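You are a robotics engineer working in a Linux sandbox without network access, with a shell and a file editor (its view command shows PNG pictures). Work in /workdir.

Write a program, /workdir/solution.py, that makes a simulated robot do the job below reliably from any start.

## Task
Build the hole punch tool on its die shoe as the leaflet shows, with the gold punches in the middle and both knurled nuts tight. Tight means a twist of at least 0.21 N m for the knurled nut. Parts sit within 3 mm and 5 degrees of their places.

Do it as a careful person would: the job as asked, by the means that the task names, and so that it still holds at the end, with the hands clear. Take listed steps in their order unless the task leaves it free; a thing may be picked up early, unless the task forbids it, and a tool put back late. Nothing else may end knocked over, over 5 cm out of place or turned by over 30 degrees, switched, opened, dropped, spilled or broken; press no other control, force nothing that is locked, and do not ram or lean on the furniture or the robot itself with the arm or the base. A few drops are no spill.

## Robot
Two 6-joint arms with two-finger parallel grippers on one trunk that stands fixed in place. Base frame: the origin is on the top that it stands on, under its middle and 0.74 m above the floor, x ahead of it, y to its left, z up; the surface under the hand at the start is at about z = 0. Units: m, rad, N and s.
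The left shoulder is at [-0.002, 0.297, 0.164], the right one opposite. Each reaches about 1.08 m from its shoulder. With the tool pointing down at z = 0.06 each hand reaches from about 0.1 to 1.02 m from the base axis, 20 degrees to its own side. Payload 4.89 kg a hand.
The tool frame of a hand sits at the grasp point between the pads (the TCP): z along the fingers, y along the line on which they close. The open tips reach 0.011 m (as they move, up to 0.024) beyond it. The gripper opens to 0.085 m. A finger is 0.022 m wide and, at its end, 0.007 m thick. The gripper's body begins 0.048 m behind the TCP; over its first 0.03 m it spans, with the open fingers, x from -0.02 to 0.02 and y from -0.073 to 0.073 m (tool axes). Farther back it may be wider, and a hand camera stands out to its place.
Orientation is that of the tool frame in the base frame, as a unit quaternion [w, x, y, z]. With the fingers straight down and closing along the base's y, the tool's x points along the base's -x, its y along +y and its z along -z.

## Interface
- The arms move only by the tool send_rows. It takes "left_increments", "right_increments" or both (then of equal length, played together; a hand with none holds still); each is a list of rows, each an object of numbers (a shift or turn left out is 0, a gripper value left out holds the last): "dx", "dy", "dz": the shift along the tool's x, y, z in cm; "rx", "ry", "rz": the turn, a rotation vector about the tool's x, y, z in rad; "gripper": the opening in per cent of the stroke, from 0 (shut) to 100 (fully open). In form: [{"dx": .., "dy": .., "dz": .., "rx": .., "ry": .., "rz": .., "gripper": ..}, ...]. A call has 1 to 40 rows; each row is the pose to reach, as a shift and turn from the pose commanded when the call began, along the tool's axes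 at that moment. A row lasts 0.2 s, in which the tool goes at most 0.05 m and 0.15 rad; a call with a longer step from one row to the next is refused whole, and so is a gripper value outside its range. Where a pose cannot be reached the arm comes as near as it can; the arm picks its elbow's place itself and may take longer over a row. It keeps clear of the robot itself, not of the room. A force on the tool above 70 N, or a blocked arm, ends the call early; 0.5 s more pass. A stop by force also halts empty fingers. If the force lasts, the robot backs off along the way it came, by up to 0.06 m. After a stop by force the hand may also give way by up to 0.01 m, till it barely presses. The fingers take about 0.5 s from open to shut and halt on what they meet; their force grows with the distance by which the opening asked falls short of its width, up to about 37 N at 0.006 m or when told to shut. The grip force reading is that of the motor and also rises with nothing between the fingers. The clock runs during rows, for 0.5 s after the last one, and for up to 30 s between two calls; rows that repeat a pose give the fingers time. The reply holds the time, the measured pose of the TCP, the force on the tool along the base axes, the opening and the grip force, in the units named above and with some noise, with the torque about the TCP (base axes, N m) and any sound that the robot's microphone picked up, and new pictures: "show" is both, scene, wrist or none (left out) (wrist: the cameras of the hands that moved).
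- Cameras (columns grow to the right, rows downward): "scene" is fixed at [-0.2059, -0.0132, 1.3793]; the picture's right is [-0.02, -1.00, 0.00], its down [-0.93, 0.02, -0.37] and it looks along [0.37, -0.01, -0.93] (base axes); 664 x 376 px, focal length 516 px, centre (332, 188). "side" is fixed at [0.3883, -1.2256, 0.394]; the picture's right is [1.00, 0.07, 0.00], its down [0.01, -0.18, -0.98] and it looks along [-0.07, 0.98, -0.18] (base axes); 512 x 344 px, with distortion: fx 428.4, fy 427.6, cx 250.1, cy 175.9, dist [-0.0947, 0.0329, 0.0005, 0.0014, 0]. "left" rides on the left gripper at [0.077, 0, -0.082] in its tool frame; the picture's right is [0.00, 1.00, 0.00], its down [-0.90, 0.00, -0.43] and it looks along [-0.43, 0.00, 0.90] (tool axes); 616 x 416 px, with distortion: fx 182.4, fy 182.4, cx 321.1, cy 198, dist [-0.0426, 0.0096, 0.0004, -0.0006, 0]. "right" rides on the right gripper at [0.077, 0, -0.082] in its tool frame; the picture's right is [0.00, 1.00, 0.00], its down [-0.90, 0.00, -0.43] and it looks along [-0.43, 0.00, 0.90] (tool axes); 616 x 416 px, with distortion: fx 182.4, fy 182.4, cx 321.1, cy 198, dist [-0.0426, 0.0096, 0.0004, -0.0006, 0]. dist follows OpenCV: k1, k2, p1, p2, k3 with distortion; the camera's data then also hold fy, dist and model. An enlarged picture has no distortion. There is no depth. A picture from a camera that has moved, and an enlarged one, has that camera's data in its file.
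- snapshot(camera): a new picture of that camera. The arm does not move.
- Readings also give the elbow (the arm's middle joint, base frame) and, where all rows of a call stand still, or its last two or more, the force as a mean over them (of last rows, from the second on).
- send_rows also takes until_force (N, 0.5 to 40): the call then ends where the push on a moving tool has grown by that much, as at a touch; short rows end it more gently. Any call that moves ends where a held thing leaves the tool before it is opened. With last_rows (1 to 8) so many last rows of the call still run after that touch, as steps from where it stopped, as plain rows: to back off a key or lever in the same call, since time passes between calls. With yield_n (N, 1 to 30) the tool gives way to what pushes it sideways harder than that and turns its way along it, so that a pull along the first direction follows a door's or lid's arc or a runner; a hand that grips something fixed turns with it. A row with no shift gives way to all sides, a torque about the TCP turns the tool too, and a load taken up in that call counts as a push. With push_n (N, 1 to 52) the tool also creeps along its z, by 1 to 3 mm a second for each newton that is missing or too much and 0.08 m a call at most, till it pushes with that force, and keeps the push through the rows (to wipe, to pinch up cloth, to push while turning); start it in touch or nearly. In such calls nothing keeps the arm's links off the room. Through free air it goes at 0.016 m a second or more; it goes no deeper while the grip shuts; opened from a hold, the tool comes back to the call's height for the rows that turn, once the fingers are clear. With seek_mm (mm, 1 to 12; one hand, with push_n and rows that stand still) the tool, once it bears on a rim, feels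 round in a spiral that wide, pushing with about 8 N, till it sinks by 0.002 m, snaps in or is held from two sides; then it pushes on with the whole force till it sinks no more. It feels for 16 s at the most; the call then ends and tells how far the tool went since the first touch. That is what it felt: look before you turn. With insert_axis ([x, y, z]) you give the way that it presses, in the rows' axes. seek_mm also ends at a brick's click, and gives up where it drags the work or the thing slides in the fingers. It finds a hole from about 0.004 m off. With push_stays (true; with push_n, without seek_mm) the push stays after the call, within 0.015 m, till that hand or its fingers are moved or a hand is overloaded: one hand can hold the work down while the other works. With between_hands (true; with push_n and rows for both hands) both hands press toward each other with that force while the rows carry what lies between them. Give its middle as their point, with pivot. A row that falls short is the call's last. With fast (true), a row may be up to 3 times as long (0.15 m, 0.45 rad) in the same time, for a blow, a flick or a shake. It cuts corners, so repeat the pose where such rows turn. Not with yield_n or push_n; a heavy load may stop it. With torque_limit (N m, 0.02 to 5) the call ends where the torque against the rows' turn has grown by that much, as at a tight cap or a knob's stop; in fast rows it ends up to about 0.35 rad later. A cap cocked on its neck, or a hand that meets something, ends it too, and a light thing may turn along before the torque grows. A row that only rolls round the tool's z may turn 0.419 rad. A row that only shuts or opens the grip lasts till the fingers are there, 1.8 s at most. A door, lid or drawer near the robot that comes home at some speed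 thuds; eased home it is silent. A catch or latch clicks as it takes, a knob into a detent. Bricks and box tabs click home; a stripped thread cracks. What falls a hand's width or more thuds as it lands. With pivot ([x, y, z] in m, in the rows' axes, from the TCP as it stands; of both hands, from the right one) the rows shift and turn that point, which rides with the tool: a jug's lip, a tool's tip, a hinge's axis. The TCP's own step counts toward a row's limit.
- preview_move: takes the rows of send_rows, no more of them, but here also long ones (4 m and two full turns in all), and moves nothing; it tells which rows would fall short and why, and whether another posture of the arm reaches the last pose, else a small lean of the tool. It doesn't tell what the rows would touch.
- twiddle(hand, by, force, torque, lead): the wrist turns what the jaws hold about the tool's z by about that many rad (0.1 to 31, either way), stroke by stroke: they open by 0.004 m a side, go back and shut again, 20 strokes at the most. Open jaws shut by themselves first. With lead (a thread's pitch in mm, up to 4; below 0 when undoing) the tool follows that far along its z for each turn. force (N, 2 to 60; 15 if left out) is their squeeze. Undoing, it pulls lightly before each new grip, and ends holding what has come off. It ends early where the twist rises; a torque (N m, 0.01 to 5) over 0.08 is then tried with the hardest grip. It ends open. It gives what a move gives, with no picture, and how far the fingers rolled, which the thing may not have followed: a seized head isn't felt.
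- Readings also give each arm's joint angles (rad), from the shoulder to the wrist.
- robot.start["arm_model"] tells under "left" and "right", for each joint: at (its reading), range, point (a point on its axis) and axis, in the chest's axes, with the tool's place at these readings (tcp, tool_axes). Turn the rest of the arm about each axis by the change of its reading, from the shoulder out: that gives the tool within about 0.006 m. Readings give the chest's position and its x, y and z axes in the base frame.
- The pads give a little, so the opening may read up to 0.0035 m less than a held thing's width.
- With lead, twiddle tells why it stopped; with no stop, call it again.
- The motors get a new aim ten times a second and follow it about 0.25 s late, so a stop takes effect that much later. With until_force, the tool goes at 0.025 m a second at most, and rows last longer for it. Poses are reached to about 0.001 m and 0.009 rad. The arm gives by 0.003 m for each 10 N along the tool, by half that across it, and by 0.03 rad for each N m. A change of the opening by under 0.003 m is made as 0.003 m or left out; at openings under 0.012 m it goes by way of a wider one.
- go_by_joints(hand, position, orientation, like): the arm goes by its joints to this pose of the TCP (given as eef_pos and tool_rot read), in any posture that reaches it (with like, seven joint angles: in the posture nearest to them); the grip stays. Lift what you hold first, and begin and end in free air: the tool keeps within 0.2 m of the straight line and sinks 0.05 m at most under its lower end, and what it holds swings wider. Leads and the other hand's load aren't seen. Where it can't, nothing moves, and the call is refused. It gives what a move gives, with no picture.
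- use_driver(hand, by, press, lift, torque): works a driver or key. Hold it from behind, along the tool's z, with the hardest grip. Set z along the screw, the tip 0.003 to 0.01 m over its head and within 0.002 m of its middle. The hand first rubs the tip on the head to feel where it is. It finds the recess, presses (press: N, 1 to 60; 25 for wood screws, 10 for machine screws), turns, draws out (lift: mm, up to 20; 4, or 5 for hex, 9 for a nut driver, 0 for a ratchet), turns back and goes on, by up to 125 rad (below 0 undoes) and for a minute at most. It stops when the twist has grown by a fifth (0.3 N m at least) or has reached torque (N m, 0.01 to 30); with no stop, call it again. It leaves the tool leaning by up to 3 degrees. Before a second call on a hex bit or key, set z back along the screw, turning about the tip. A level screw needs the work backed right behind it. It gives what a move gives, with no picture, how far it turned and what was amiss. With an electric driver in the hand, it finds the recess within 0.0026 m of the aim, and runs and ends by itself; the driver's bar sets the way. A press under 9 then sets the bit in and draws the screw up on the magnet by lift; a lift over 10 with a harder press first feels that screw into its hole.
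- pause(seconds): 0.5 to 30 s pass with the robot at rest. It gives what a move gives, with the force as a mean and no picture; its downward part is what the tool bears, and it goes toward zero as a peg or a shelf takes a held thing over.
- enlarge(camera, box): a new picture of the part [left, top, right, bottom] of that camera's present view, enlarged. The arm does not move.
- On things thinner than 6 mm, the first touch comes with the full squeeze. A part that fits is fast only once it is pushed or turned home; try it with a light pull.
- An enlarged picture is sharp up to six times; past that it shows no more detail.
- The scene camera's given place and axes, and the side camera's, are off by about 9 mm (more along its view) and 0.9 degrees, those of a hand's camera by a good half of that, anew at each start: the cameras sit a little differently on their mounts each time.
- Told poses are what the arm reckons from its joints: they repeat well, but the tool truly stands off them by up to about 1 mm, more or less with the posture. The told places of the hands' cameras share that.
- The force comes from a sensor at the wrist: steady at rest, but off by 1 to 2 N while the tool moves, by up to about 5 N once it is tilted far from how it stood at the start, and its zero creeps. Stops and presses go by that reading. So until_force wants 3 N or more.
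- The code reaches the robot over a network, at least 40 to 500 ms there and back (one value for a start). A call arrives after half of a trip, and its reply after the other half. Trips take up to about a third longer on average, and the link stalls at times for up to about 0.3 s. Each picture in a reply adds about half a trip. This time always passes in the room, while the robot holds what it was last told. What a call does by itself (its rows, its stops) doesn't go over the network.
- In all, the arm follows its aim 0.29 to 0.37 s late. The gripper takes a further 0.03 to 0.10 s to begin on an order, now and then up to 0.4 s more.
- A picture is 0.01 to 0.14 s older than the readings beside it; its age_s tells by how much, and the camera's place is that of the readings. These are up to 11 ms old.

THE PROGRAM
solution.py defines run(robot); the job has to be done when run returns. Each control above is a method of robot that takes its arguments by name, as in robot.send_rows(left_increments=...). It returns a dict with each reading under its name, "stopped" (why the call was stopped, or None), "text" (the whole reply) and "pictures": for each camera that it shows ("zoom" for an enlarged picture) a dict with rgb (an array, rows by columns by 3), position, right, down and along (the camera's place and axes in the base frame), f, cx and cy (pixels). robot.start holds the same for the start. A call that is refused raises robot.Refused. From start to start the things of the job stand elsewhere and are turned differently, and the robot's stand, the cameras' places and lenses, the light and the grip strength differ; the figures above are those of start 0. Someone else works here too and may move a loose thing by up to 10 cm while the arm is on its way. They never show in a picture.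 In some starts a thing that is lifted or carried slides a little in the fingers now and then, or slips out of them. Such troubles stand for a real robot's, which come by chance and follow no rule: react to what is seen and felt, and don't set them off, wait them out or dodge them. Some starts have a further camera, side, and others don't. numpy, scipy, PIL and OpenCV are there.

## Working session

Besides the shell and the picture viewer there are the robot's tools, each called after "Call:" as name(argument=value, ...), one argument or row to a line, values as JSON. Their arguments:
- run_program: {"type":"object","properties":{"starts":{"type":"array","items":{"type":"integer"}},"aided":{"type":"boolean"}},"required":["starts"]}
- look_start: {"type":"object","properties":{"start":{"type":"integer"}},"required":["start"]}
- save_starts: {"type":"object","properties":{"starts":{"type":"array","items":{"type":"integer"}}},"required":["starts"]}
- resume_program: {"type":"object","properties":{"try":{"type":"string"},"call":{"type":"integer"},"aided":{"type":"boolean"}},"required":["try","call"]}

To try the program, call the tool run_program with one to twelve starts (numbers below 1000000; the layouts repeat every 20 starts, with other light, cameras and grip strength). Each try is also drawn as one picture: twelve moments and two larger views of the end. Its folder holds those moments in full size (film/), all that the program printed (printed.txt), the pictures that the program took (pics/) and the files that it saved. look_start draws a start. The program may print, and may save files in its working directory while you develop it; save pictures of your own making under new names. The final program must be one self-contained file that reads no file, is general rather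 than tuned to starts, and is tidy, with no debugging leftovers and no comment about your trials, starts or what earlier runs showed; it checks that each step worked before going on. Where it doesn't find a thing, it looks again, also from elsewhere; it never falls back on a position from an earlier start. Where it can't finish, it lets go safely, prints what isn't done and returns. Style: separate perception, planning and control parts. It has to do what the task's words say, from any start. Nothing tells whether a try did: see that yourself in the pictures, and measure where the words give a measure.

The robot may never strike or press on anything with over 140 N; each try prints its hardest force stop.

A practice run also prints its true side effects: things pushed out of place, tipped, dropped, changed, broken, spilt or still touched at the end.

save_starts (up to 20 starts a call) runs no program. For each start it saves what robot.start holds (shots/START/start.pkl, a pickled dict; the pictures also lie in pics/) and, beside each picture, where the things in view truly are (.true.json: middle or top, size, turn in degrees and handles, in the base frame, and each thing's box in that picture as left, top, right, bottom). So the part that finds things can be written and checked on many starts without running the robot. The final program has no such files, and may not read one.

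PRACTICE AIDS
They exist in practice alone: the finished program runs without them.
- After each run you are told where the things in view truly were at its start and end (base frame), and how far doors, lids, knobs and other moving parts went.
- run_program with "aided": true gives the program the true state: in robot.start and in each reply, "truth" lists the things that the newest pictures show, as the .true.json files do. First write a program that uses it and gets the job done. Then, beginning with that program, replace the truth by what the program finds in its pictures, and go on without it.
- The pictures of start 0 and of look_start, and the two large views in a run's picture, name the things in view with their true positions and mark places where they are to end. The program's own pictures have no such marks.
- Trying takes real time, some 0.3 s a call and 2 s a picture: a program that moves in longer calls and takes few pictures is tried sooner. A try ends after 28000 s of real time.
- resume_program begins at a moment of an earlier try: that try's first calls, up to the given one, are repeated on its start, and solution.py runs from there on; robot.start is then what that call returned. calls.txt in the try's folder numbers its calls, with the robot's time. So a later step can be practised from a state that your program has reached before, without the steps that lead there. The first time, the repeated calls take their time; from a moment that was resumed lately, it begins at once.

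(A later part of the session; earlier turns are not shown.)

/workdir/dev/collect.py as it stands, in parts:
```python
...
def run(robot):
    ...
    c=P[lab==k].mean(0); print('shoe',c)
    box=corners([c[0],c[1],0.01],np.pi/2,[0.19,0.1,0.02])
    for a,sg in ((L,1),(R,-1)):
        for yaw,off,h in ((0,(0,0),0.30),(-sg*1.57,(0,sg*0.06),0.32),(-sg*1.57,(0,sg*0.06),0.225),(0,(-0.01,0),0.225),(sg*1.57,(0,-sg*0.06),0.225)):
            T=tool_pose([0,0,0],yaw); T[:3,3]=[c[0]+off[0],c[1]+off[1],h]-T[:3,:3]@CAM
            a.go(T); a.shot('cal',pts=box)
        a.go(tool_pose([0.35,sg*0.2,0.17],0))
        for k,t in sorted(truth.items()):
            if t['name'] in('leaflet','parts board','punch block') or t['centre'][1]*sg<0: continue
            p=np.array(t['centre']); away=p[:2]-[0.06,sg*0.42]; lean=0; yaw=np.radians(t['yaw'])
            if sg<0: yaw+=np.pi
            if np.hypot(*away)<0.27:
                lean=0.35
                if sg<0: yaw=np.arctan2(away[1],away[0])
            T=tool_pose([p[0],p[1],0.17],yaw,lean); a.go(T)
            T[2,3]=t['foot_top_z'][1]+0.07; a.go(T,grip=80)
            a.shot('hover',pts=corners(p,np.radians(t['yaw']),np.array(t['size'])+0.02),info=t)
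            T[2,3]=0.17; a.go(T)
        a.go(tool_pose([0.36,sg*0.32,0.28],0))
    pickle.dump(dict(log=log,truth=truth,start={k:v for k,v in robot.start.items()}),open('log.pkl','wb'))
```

View /workdir/pics/m.png

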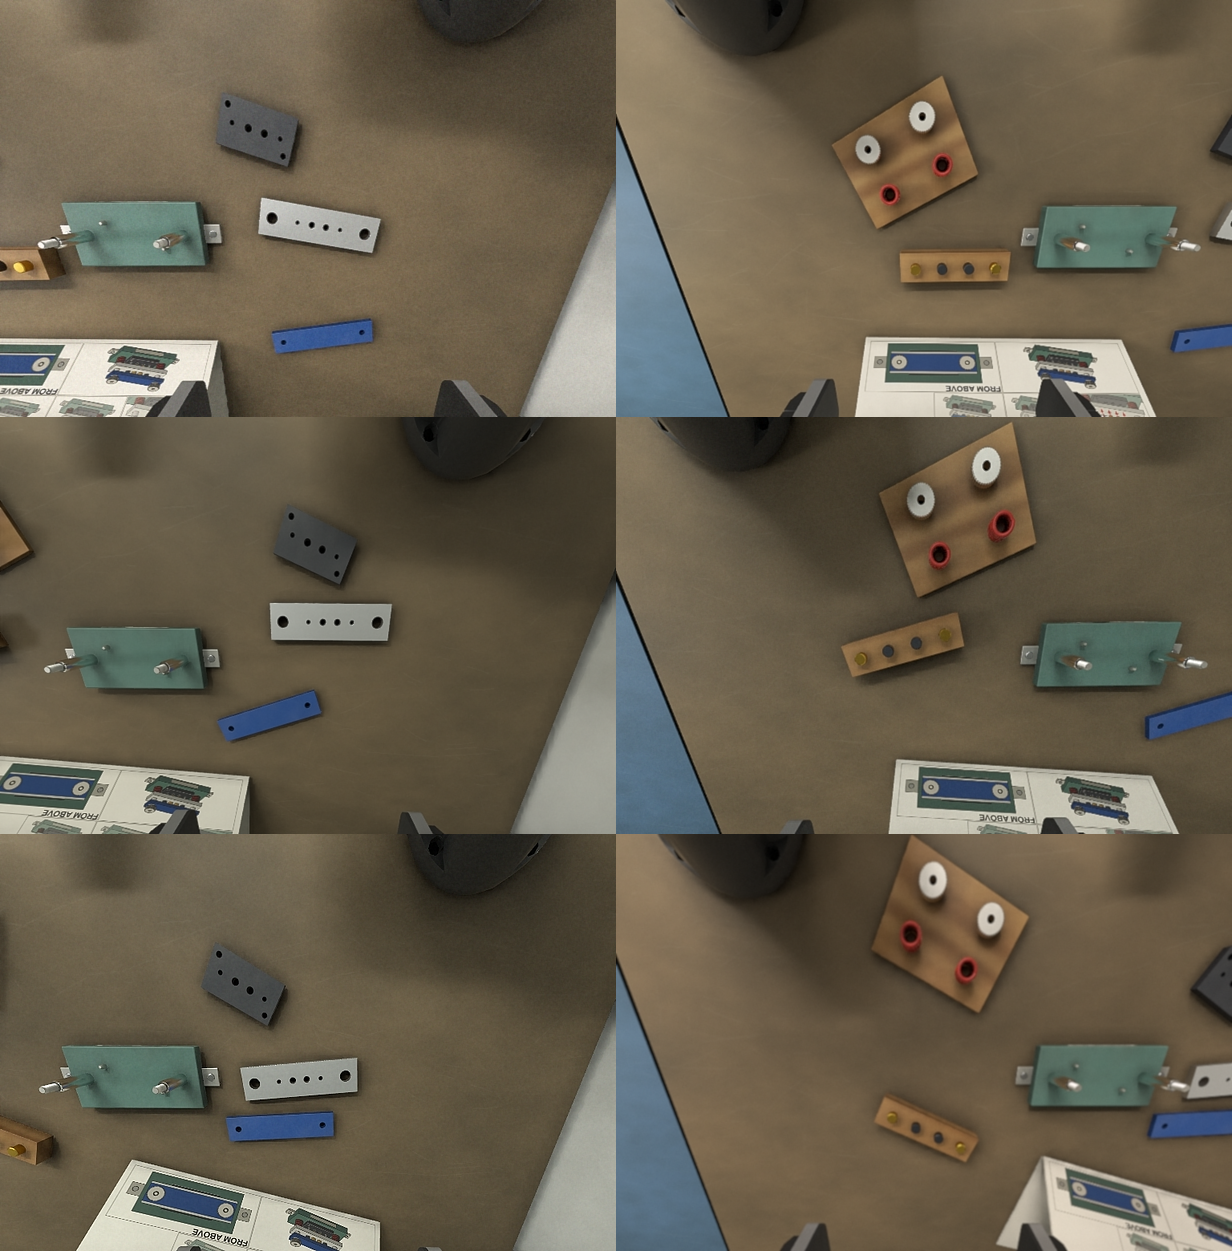

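View /workdir/pics/m2.png

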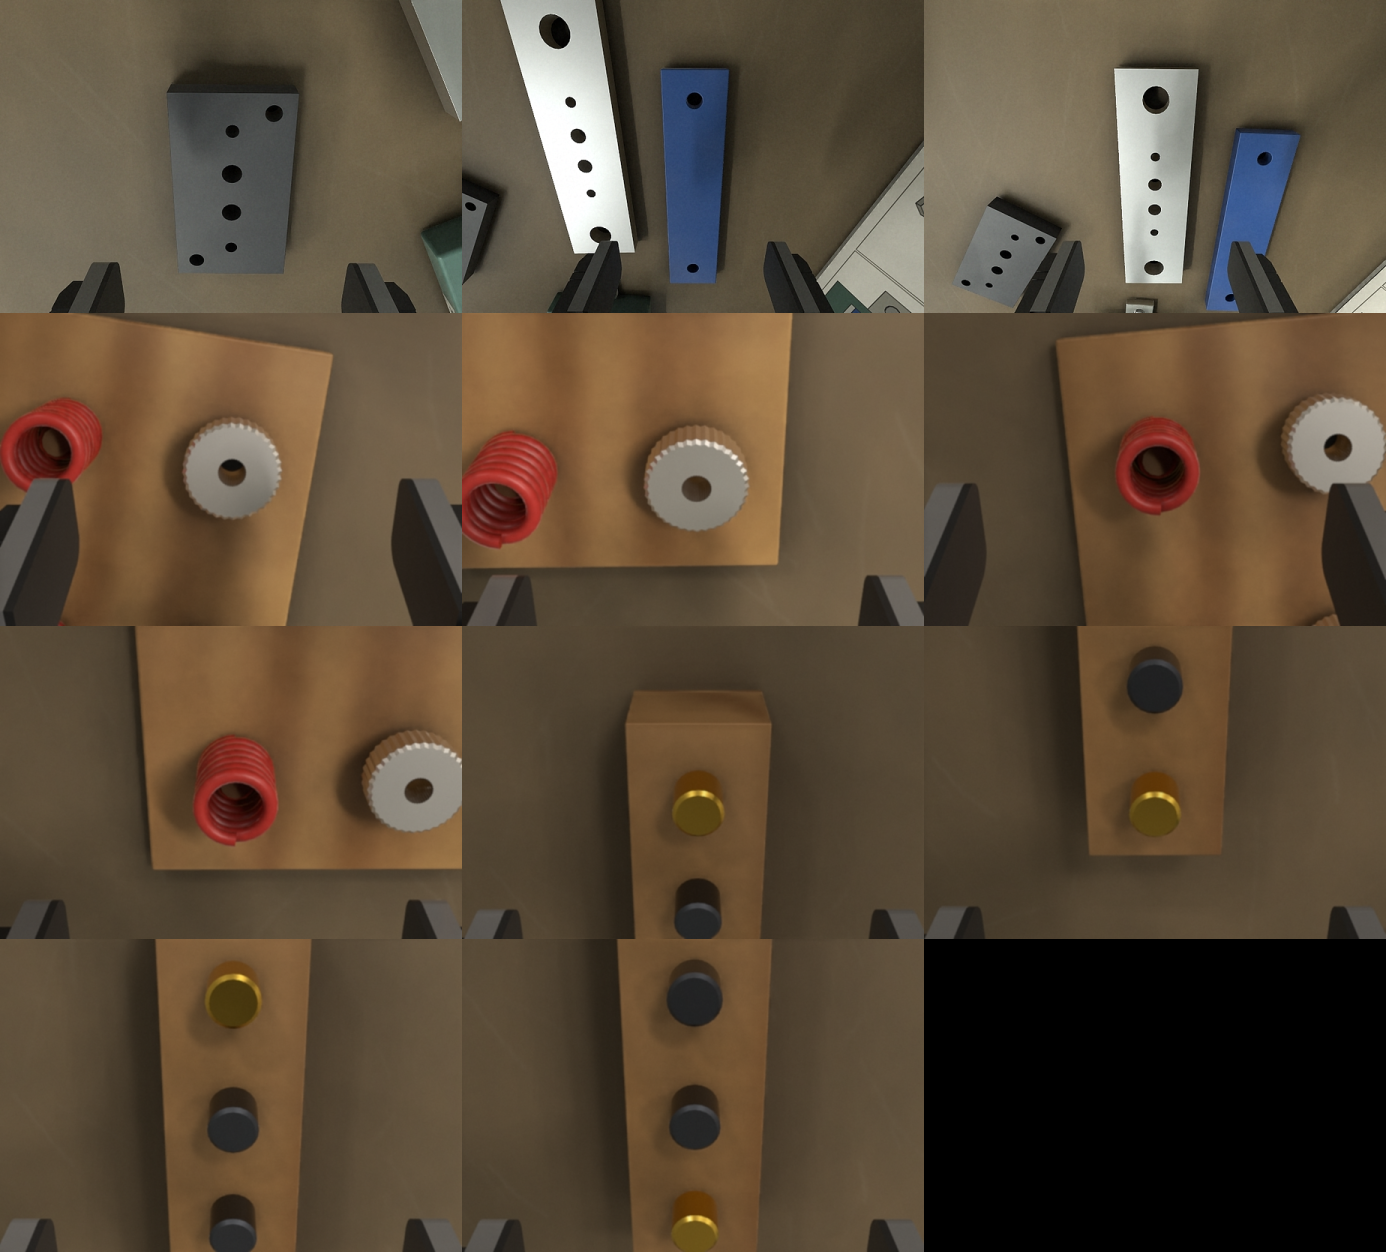

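```bash
cd /workdir && head -c 5000 runs/005_start0/printed.txt; echo ------; head -c 4000 runs/006_start0/printed.txt; echo; head -c 1500 runs/006_start0/calls.txt; ls runs/006_start0
```

```text
left t 2.6 err mm [ 0.  -0.2  0.1] mrad [ 2. -2.  2.] None [-0.059, -0.653, 0.0, 2.121, 1.471, 1.569, -0.061] [0.6, 0.3, -0.1]
right t 4.8 err mm [-0.3  0.   0. ] mrad [ 0. -2.  2.] None [0.129, -0.496, 0.0, 2.056, 1.562, 1.571, 0.131] [-0.1, 0.5, 0.7]
right t 6.8 err mm [ 1.4 -0.7 -0.3] mrad [ 0. -2.  2.] None [0.379, -0.529, 0.0, 2.433, 1.906, 1.573, 0.38] [0.2, -0.1, 0.8]
right t 8.6 err mm [-0.7  0.2 -0.5] mrad [ 0.  8. -8.] None [0.375, -0.517, 0.0, 2.426, 1.902, 1.567, 0.368] [0.1, -0.4, 0.6]
right t 13.1 err mm [-0.2 -0.1 -0.2] mrad [1.4 4.2 7.1] None [0.384, -0.518, 0.0, 2.429, 1.911, 1.574, -1.182] [-0.1, -0.1, 0.3]
right t 15.2 err mm [-0.1 -0.1 -0.1] mrad [ 1.4 -7.1 -5.7] None [0.374, -0.527, 0.0, 2.435, 1.913, 1.564, -1.203] [0.3, -0.1, -0.1]
right t 17.3 err mm [0.8 0.3 0.1] mrad [1.4 1.4 2.8] None [0.379, -0.524, 0.0, 2.433, 1.909, 1.573, -1.189] [0.0, -0.3, 0.1]
right t 21.2 err mm [-0.3  0.8  0. ] mrad [ 0. -2.  0.] None [-0.278, -0.721, 0.0, 2.271, 1.55, 1.571, -0.279] [0.2, 0.2, -0.4]
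[0.3027 0.2954 0.2408] [0.     0.1445 0.9895 0.    ]
gbj 22.5 [0.3024, 0.2953, 0.2413] [-0.001, 0.144, 0.99, 0.0] [0.5, -0.1, 0.4] 0.0851 0.1 None
  then 23.6 [0.3027, 0.2954, 0.231] [-0.001, 0.143, 0.99, 0.0] [0.0, 0.4, 0.1] 0.0851 0.0 None
[0.3063 0.3083 0.2521] [ 0.     -0.0688  0.9976  0.    ]
gbj 25.1 [0.3062, 0.3083, 0.2519] [0.001, -0.068, 0.998, -0.001] [-0.2, -0.5, -0.3] 0.0851 0.0 None
  then 26.3 [0.3061, 0.3083, 0.2419] [0.001, -0.067, 0.998, -0.001] [-0.2, -0.3, 0.8] 0.0851 0.1 None
[0.3009 0.3087 0.2563] [0.     0.1486 0.9889 0.    ]
gbj 27.8 [0.3006, 0.3083, 0.2568] [0.002, 0.148, 0.989, -0.001] [0.5, 0.1, 0.1] 0.0851 0.1 None
  then 28.9 [0.3006, 0.3081, 0.2465] [0.001, 0.147, 0.989, -0.001] [-0.3, 0.0, 0.3] 0.0851 0.1 None
[0.3071 0.2907 0.2546] [0.     0.0971 0.9953 0.    ]
gbj 30.1 [0.3075, 0.2907, 0.2546] [0.0, 0.096, 0.995, 0.0] [0.0, 0.5, -0.3] 0.0851 0.0 None
  then 31.3 [0.3072, 0.2908, 0.2446] [0.001, 0.096, 0.995, -0.001] [0.5, 0.2, 0.2] 0.0851 0.1 None
[0.3073 0.3008 0.246 ] [0.     0.0232 0.9997 0.    ]
gbj 32.5 [0.3074, 0.3007, 0.246] [0.001, 0.025, 1.0, -0.001] [0.3, -0.4, 0.0] 0.0851 0.1 None
  then 33.6 [0.3075, 0.3007, 0.2357] [0.001, 0.026, 1.0, -0.001] [0.3, -0.1, 0.4] 0.0851 0.1 None
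[0.2906 0.2925 0.2534] [ 0.     -0.0441  0.999   0.    ]
gbj 34.8 [0.2901, 0.2922, 0.2534] [0.002, -0.045, 0.999, -0.001] [0.8, 0.3, -0.3] 0.0851 0.0 None
  then 36.0 [0.2901, 0.2921, 0.2433] [0.001, -0.044, 0.999, -0.001] [0.2, 0.1, 0.8] 0.0851 0.1 None
clock: 36.0
left_eef_pos: [0.2901, 0.2921, 0.2433]
left_tool_rot: [0.001, -0.044, 0.999, -0.001]
left_contact_force: [0.2, 0.1, 0.8]
left_ft_torque: [-0.01, 0.02, 0.0]
left_width: 0.0851
left_grip_force: 0.1
left_joint angles: [-0.03, -0.675, 0.0, 2.274, 1.6, 1.569, 0.059]
left_elbow: [-0.2059, 0.4051, 0.4958]
right_eef_pos: [0.3003, -0.3492, 0.2499]
right_tool_rot: [0.001, -0.001, 1.0, 0.0]
right_contact_force: [0.2, 0.2, -0.8]
right_ft_torque: [-0.03, 0.04, -0.01]
right_width: 0.0145
right_grip_force: 0.0
right_joint angles: [-0.278, -0.721, 0.0, 2.271, 1.552, 1.571, -0.279]
right_elbow: [-0.2081, -0.3361, 0.4829]
left joints allow a turn about the tool's z of: [2.967, -2.967]
chest position: [0.0, -0.0, 0.164]
chest axes: [[1.0, 0.0, 0.0], [0.0, 1.0, 0.0], [0.0, 0.0, 1.0]]
rz 37.0 [0.2901, 0.2921, 0.2433] [0.002, -0.044, 0.999, -0.001] [0.1, -0.1, 0.9] 0.0851 0.1 None
rz 38.0 [0.2901, 0.2921, 0.2433] [0.002, -0.044, 0.999, -0.001] [0.1, 0.2, 0.9] 0.0851 0.1 None
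rz 39.0 [0.2901, 0.2921, 0.2433] [0.002, -0.04, 0.999, -0.001] [-0.2, 0.1, 0.8] 0.0851 0.0 None
rz 40.0 [0.2901, 0.2921, 0.2433] [0.002, -0.04, 0.999, -0.001] [-0.2, 0.1, 0.8] 0.0851 0.1 None
rz 41.0 [0.2901, 0.2921, 0.2433] [0.002, -0.04, 0.999, -0.001] [-0.2, 0.0, 0.9] 0.0851 0.1 None
rz 42.0 [0.2901, 0.2921, 0.2433] [0.002, -0.04, 0.999, -0.001] [0.0, 0.2, 0.8] 0.0851 0.0 None
rz 43.0 [0.2901, 0.2921, 0.2433] [0.002, -0.04, 0.999, -0.001] [-0.1, -0.1, 0.9] 0.0851 0.1 None
rz 44.0 [0.2901, 0.2921, 0.2432] [0.002, -0.036, 0.999, -0.001] [0.1, 0.4, 0.8] 0.0851 0.1 None
rz 45.0 [0.2901, 0.2921, 0.2433] [0.002, -0.036, 0.999, -0.001] [-0.1, 0.3, 0.9] 0.0851 0.0 None
rz 46.0 [0.2901, 0.2921, 0.2432] [0.002, -0.036, 0.999, -0.001] [0.2, 0.4, 0.9] 0.0851 0.1 None
rz 47.0 [0.2901, 0.2921, 0.2433] [0.002, -0.036, 0.999, -0.001] [-0.1, 0.4, 0.9] 0.0851 0.1 None
rz 48.0 [0.2901, 0.2921, 0.2432] [0.002, -0.031, 1.0, -0.001] [0.1, 0.2, 0.9] 0.0851 0.1 None
rx 49.0 [0.2901, 0.2921, 0.2432] [0.002, -0.031, 1.0, -0.001] [-0.2, 0.4, 0.9] 0.0851 0.0 None
rx 50.0 [0.2901, 0.2921, 0.2432] [0.002, -0.031, 1.0, -0.001] [-0.2, 0.2, 0.7] 0.0851 0.0 None
rx 51.0 [0.2901, 0.2921, 0.2432] [0.002, -0.031, 1.0, -0.001] [0.1, 0.2, 1.0] 0.0851 0.1 None
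rx 51.9 [0.2902, 0.2923, 0.2432] [0.001, -0.031, 0.999, -0.005] [0.4, 0.3, 0.4] 0.0851 0.0 None
rx 52.9 [0.2901, 0.2922, 0.2432] [0.001, -0.031, 0.999, -0.005] [0.3, 0.3, 0.4] 0.0851 0.1 None
rx 53.9 [0.2901, 0.2922, 0.2432] [0.001, -0.031, 0.999, -0.005] [0.4, 0.------
left t 2.3 err mm [-0.2  0.   0.1] mrad [ 2. -2.  0.] None [-0.049, -0.487, 0.0, 2.053, 1.567, 1.569, -0.049] [0.2, -0.2, 0.4]
right t 4.3 err mm [ 0.   0.1 -0.1] mrad [ 0. -2.  2.] None [-0.047, -0.485, 0.0, 2.051, 1.567, 1.571, -0.045] [0.4, 0.8, 0.6]
{'stopped': None, 'text': "left hand would fall short: row 1, 2 (row 1: the arm would meet the robot's body; short by 0.036 m and 0.279 rad; another posture of the arm reaches the last pose)", 'left hand would fall short': "row 1, 2 (row 1: the arm would meet the robot's body; short by 0.036 m and 0.279 rad; another posture of the arm reaches the last pose)", 'pictures': {}}
L 0.177 0.264 -116 "left hand would fall short: row 1, 2 (row 1: the arm would meet the robot's body; short by 0.036 m and 0.279 rad; another posture of the arm reaches the last pose)"
L 0.177 0.264 64 "left hand would fall short: row 1, 2 (row 1: the arm would meet the robot's body; short by 0.028 m and 0.122 rad; another posture of the arm reaches the last pose)"
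L 0.199 0.26 -112 "left hand would fall short: row 2 (row 2: the arm would meet the robot's body; short by 0.11 m and 0.017 rad; no clear posture reaches the last pose from here; it does with the tool turned by [0.105, 0.244, 0.0] rad about the base axes)"
L 0.199 0.26 68 "left hand would fall short: row 2 (row 2: the arm would meet the robot's body; short by 0.106 m and 0.017 rad; no clear posture reaches the last pose from here; it does with the tool turned by [-0.105, 0.244, 0.0] rad about the base axes)"
L 0.25 0.293 -94 "left hand would fall short: row 2 (row 2: the arm would meet the robot's body; short by 0.029 m and 0.0 rad; no clear posture reaches the last pose from here; it does with the tool turned by [0.017, 0.262, 0.0] rad about the base axes)"
L 0.25 0.293 86 "left hand would fall short: row 2 (row 2: the arm would meet the robot's body; short by 0.029 m and 0.0 rad; no clear posture reaches the last pose from here; it does with the tool turned by [-0.017, -0.262, 0.0] rad about the base axes)"
L 0.188 0.223 -89 "left hand would fall short: row 2 (row 2: the arm would meet the robot's body; short by 0.023 m and 0.0 rad; no clear posture reaches the last pose from here; it does with the tool turned by [0.0, 0.262, 0.0] rad about the base axes)"
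L 0.188 0.223 91 "left hand would fall short: row 2 (row 2: the arm would meet the robot's body; short by 0.023 m and 0.0 rad; no clear posture reaches the last pose from here; it does with the tool turned by [0.0, -0.262, 0.0] rad about the base axes)"
L 0.145 0.15 -70 'every row is in reach'
L 0.145 0.15 110 'every row is in reach'
L 0.151 0.194 -90 "left hand would fall short: row 2 (row 2: the arm would meet the robot's body; short by 0.014 m and 0.0 rad; no clear posture reaches the last pose from here; it does with the tool turned by [0.0, 0.262, 0.0] rad about the base axes)"
L 0.151 0.194 90 "left hand would fall short: row 2 (row 2: the arm would meet the robot's body; short by 0.014 m and 0.0 rad; no clear posture reaches the last pose from here; it does with the tool turned by [0.0, -0.262, 0.0] rad about the base axes)"
L 0.22 0.234 -98 "left hand would fall short: row 2 (row 2: the arm would meet the robot's body; short by 0.012 m and 0.0 rad; no clear posture reaches the last pose from here; it does with the tool turned by [0.035, 0.262, 0.0] rad about the base axes)"
L 0.22 0.234 82 "left hand would fall short: row 2 (row 2: the arm would meet the robot's body; short by 0.012 m and 0.0 rad; no clear posture reaches the last pose from here; it does with the tool turned by [-0.035, -0.262, 0.0] rad about the base axes)"
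L 0.282 0.281 -90 'every row is in reach'
L 0.282 0.281 90 'every row is in reach'
L 0.304 0.303 -116 'every row is in reach'
L 0.304 0.303 64 'every row is in reach'
L 0.292 0.288 -93 'every row is in reach'
L 0.292 0.288 87 'every row is in reach'
left t 9.8 err mm [-0.5  0.7 -0.2] mrad [-2.  2.  0.] None [-0.298, -0.297, 0.0, 1.862, 1.564, 1.573, -0.3] [0.2, -0
1 2.3 s send_rows
2 4.3 s send_rows
3 4.5 s preview_move
4 4.7 s preview_move
5 4.9 s preview_move
6 5.1 s preview_move
7 5.3 s preview_move
8 5.5 s preview_move
9 5.6 s preview_move
10 5.8 s preview_move
11 6.0 s preview_move
12 6.2 s preview_move
13 6.4 s preview_move
14 6.6 s preview_move
15 6.7 s preview_move
16 6.9 s preview_move
17 7.1 s preview_move
18 7.3 s preview_move
19 7.5 s preview_move
20 7.7 s preview_move
21 7.9 s preview_move
22 8.0 s preview_move
23 9.8 s send_rows
24 10.0 s preview_move
25 10.2 s preview_move
26 10.4 s preview_move
27 10.6 s preview_move
28 10.8 s preview_move
29 10.9 s preview_move
30 11.1 s preview_move
31 11.3 s preview_move
32 11.5 s preview_move
33 11.7 s preview_move
34 11.9 s preview_move
35 12.1 s preview_move
36 12.3 s preview_move
37 12.5 s preview_move
38 12.7 s preview_move
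39 12.9 s preview_move
40 13.1 s preview_move
41 13.3 s preview_move
42 13.5 s preview_move
43 13.6 s preview_move
44 15.8 s send_rows
45 17.8 s send_rows
46 20.4 s send_rows
47 21.6 s pause
48 23.0 s send_rows
49 24.4 s send_rows
50 25.6 s send_rows
51 27.4 s send_rows
52 29.7 s send_rows
53 30.9 s pause
54 32.3 s send_rows
55 33.7 s send_rows
56 34.9 s send_rows
57 36.7 s send_rows
58 39.3 s send_rows
59 40.5 s pause
60 41.9 s send_rows
61 43.2 s send_rows
62 44.5 s send_rows
63 46.2 s send_rows
64 48.6 s send_rows
65 49.8 s pause
66 51.2 s send_rows
67 52.6 s send_rows
68 53.8 s send_rows
69 55.6 s send_rows
70 57.9 s send_rows
71 59.0 s pause
72 60.4 s secalls.txt
film
film.png
pics
printed.txt
solution.py
```

```bash
cd /workdir && cat > dev/col.py <<'E'
import pickle,sys,cv2,numpy as np
np.set_printoptions(suppress=True,linewidth=170,precision=2)
def proj(p,P):
    Q=(np.atleast_2d(P)-p['position'])@np.c_[p['right'],p['down'],p['along']]; return Q[:,:2]/Q[:,2:]*p['f']+[p['cx'],p['cy']]
def feat(rgb):
    L=np.log(cv2.GaussianBlur(rgb.astype(np.float32),(0,0),1.0)+4); return np.dstack([L[...,0]-L[...,1],L[...,2]-L[...,1],L[...,1]])
import matplotlib; matplotlib.use('Agg'); import matplotlib.pyplot as plt
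fig,ax=plt.subplots(1,2,figsize=(16,8))
cols={'black die plate':'k','silver guide plate':'c','blue head plate':'b','thin black punch':'m','thick gold punch':'y','red die spring':'r','knurled nut':'gray','punch block':'orange','parts board':'orange'}
for s in (1,4,8,9,10,12,13,16):
    d=pickle.load(open(f'runs/007_start{s}/log.pkl','rb')); ref={}
    for e in d['log']:
        F=feat(e['pic']['rgb'])
        if e['tag']=='survey':
            ref[e['hand']]=np.median(F.reshape(-1,3),0); print(s,e['hand'],ref[e['hand']],np.exp(ref[e['hand']][2]))
            G=(F-ref[e['hand']]).reshape(-1,3)[::400]; ax[0].plot(G[:,0],G[:,1],'.',ms=1,color='brown'); ax[1].plot(G[:,1]-G[:,0],G[:,2],'.',ms=1,color='brown')
        if e['tag']=='cal': continue
        F=F-ref[e['hand']]
        for t in d['truth'].values():
            if t['name'] not in cols or (t['centre'][1]>0)!=(e['hand']=='left'): continue
            if e['tag']=='hover' and t is not e['info'] and t['centre']!=e['info']['centre']: continue
            y=np.radians(t['yaw']); R=np.array([[np.cos(y),-np.sin(y),0],[np.sin(y),np.cos(y),0],[0,0,1]])
            n=t['name']
            if 'plate' in n: q=[[x*t['size'][0],yy*t['size'][1],0] for x in(-.3,0,.3) for yy in(-.22,.22)]
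            elif 'nut' in n or 'spring' in n: q=[[.009*np.cos(a),.009*np.sin(a),0] for a in range(6)]
            elif 'block' in n or 'board' in n: q=[[x*t['size'][0],0,0] for x in(-.23,0,.23)]
            else: q=[[0,0,0]]
            uv=proj(e['pic'],np.array(q)@R.T+[*t['centre'][:2],t['foot_top_z'][1]]).round().astype(int)
            uv=uv[(uv[:,0]>0)&(uv[:,0]<616)&(uv[:,1]>0)&(uv[:,1]<416)]
            G=F[uv[:,1],uv[:,0]]; m='o' if e['tag']=='survey' else 'x'
            ax[0].plot(G[:,0],G[:,1],m,ms=3,color=cols[n]); ax[1].plot(G[:,1]-G[:,0],G[:,2],m,ms=3,color=cols[n])
for a in ax: a.grid()
plt.tight_layout(); plt.savefig('pics/col.png',dpi=80)
E
python3 dev/col.py
```

```text
Traceback (most recent call last):
  File "/workdir/dev/col.py", line 7, in <module>
    import matplotlib; matplotlib.use('Agg'); import matplotlib.pyplot as plt
    ^^^^^^^^^^^^^^^^^
ModuleNotFoundError: No module named 'matplotlib'
```

```bash
cd /workdir && python3 - <<'E'
s=open('dev/col.py').read()
s=s.replace("import matplotlib; matplotlib.use('Agg'); import matplotlib.pyplot as plt\nfig,ax=plt.subplots(1,2,figsize=(16,8))","""
C={'k':(0,0,0),'c':(200,200,0),'b':(255,0,0),'m':(255,0,255),'y':(0,190,190),'r':(0,0,255),'gray':(0,160,0),'orange':(0,128,255),'brown':(120,140,170)}
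class Ax:
    def __init__(s,x0,x1,y0,y1):
        s.b=(x0,x1,y0,y1); s.im=np.full((700,700,3),255,np.uint8)
        for v in np.arange(-3,3.1,.25):
            cv2.line(s.im,s.p(v,-9),s.p(v,9),(220,220,220) if v else (100,100,100)); cv2.line(s.im,s.p(-9,v),s.p(9,v),(220,220,220) if v else (100,100,100))
            cv2.putText(s.im,'%g'%v,(s.p(v,0)[0],695),0,.35,(0,0,0)); cv2.putText(s.im,'%g'%v,(0,s.p(0,v)[1]),0,.35,(0,0,0))
    def p(s,x,y): x0,x1,y0,y1=s.b; return int((x-x0)/(x1-x0)*700),int(700-(y-y0)/(y1-y0)*700)
    def plot(s,X,Y,m,ms,color):
        for x,y in zip(X,Y):
            if m=='x': cv2.drawMarker(s.im,s.p(x,y),C[color],cv2.MARKER_TILTED_CROSS,5)
            else: cv2.circle(s.im,s.p(x,y),ms-1,C[color],-1)
ax=[Ax(-1.2,1.5,-1.5,1.3),Ax(-1.7,1.5,-1.5,1.3)]
""").replace("for a in ax: a.grid()\nplt.tight_layout(); plt.savefig('pics/col.png',dpi=80)","cv2.imwrite('pics/col.png',np.hstack([a.im for a in ax]))")
open('dev/col.py','w').write(s)
E
python3 dev/col.py
```

```text
1 left [ 0.13 -0.23  4.67] 106.90339
1 right [ 0.13 -0.26  4.64] 103.59609
4 left [ 0.11 -0.26  4.46] 86.62913
4 right [ 0.12 -0.25  4.5 ] 90.37867
8 left [ 0.1  -0.25  4.53] 92.831
8 right [ 0.16 -0.27  4.54] 93.46518
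9 left [ 0.11 -0.19  4.52] 91.47211
9 right [ 0.13 -0.22  4.63] 102.26649
10 left [ 0.11 -0.25  4.43] 83.766754
10 right [ 0.14 -0.27  4.36] 78.472496
12 left [ 0.1  -0.2   4.71] 111.206154
12 right [ 0.14 -0.22  4.75] 115.30272
13 left [ 0.1  -0.27  4.44] 84.364624
13 right [ 0.12 -0.27  4.68] 107.848145
16 left [ 0.15 -0.23  4.45] 85.9519
16 right [ 0.16 -0.25  4.68] 108.04549
```

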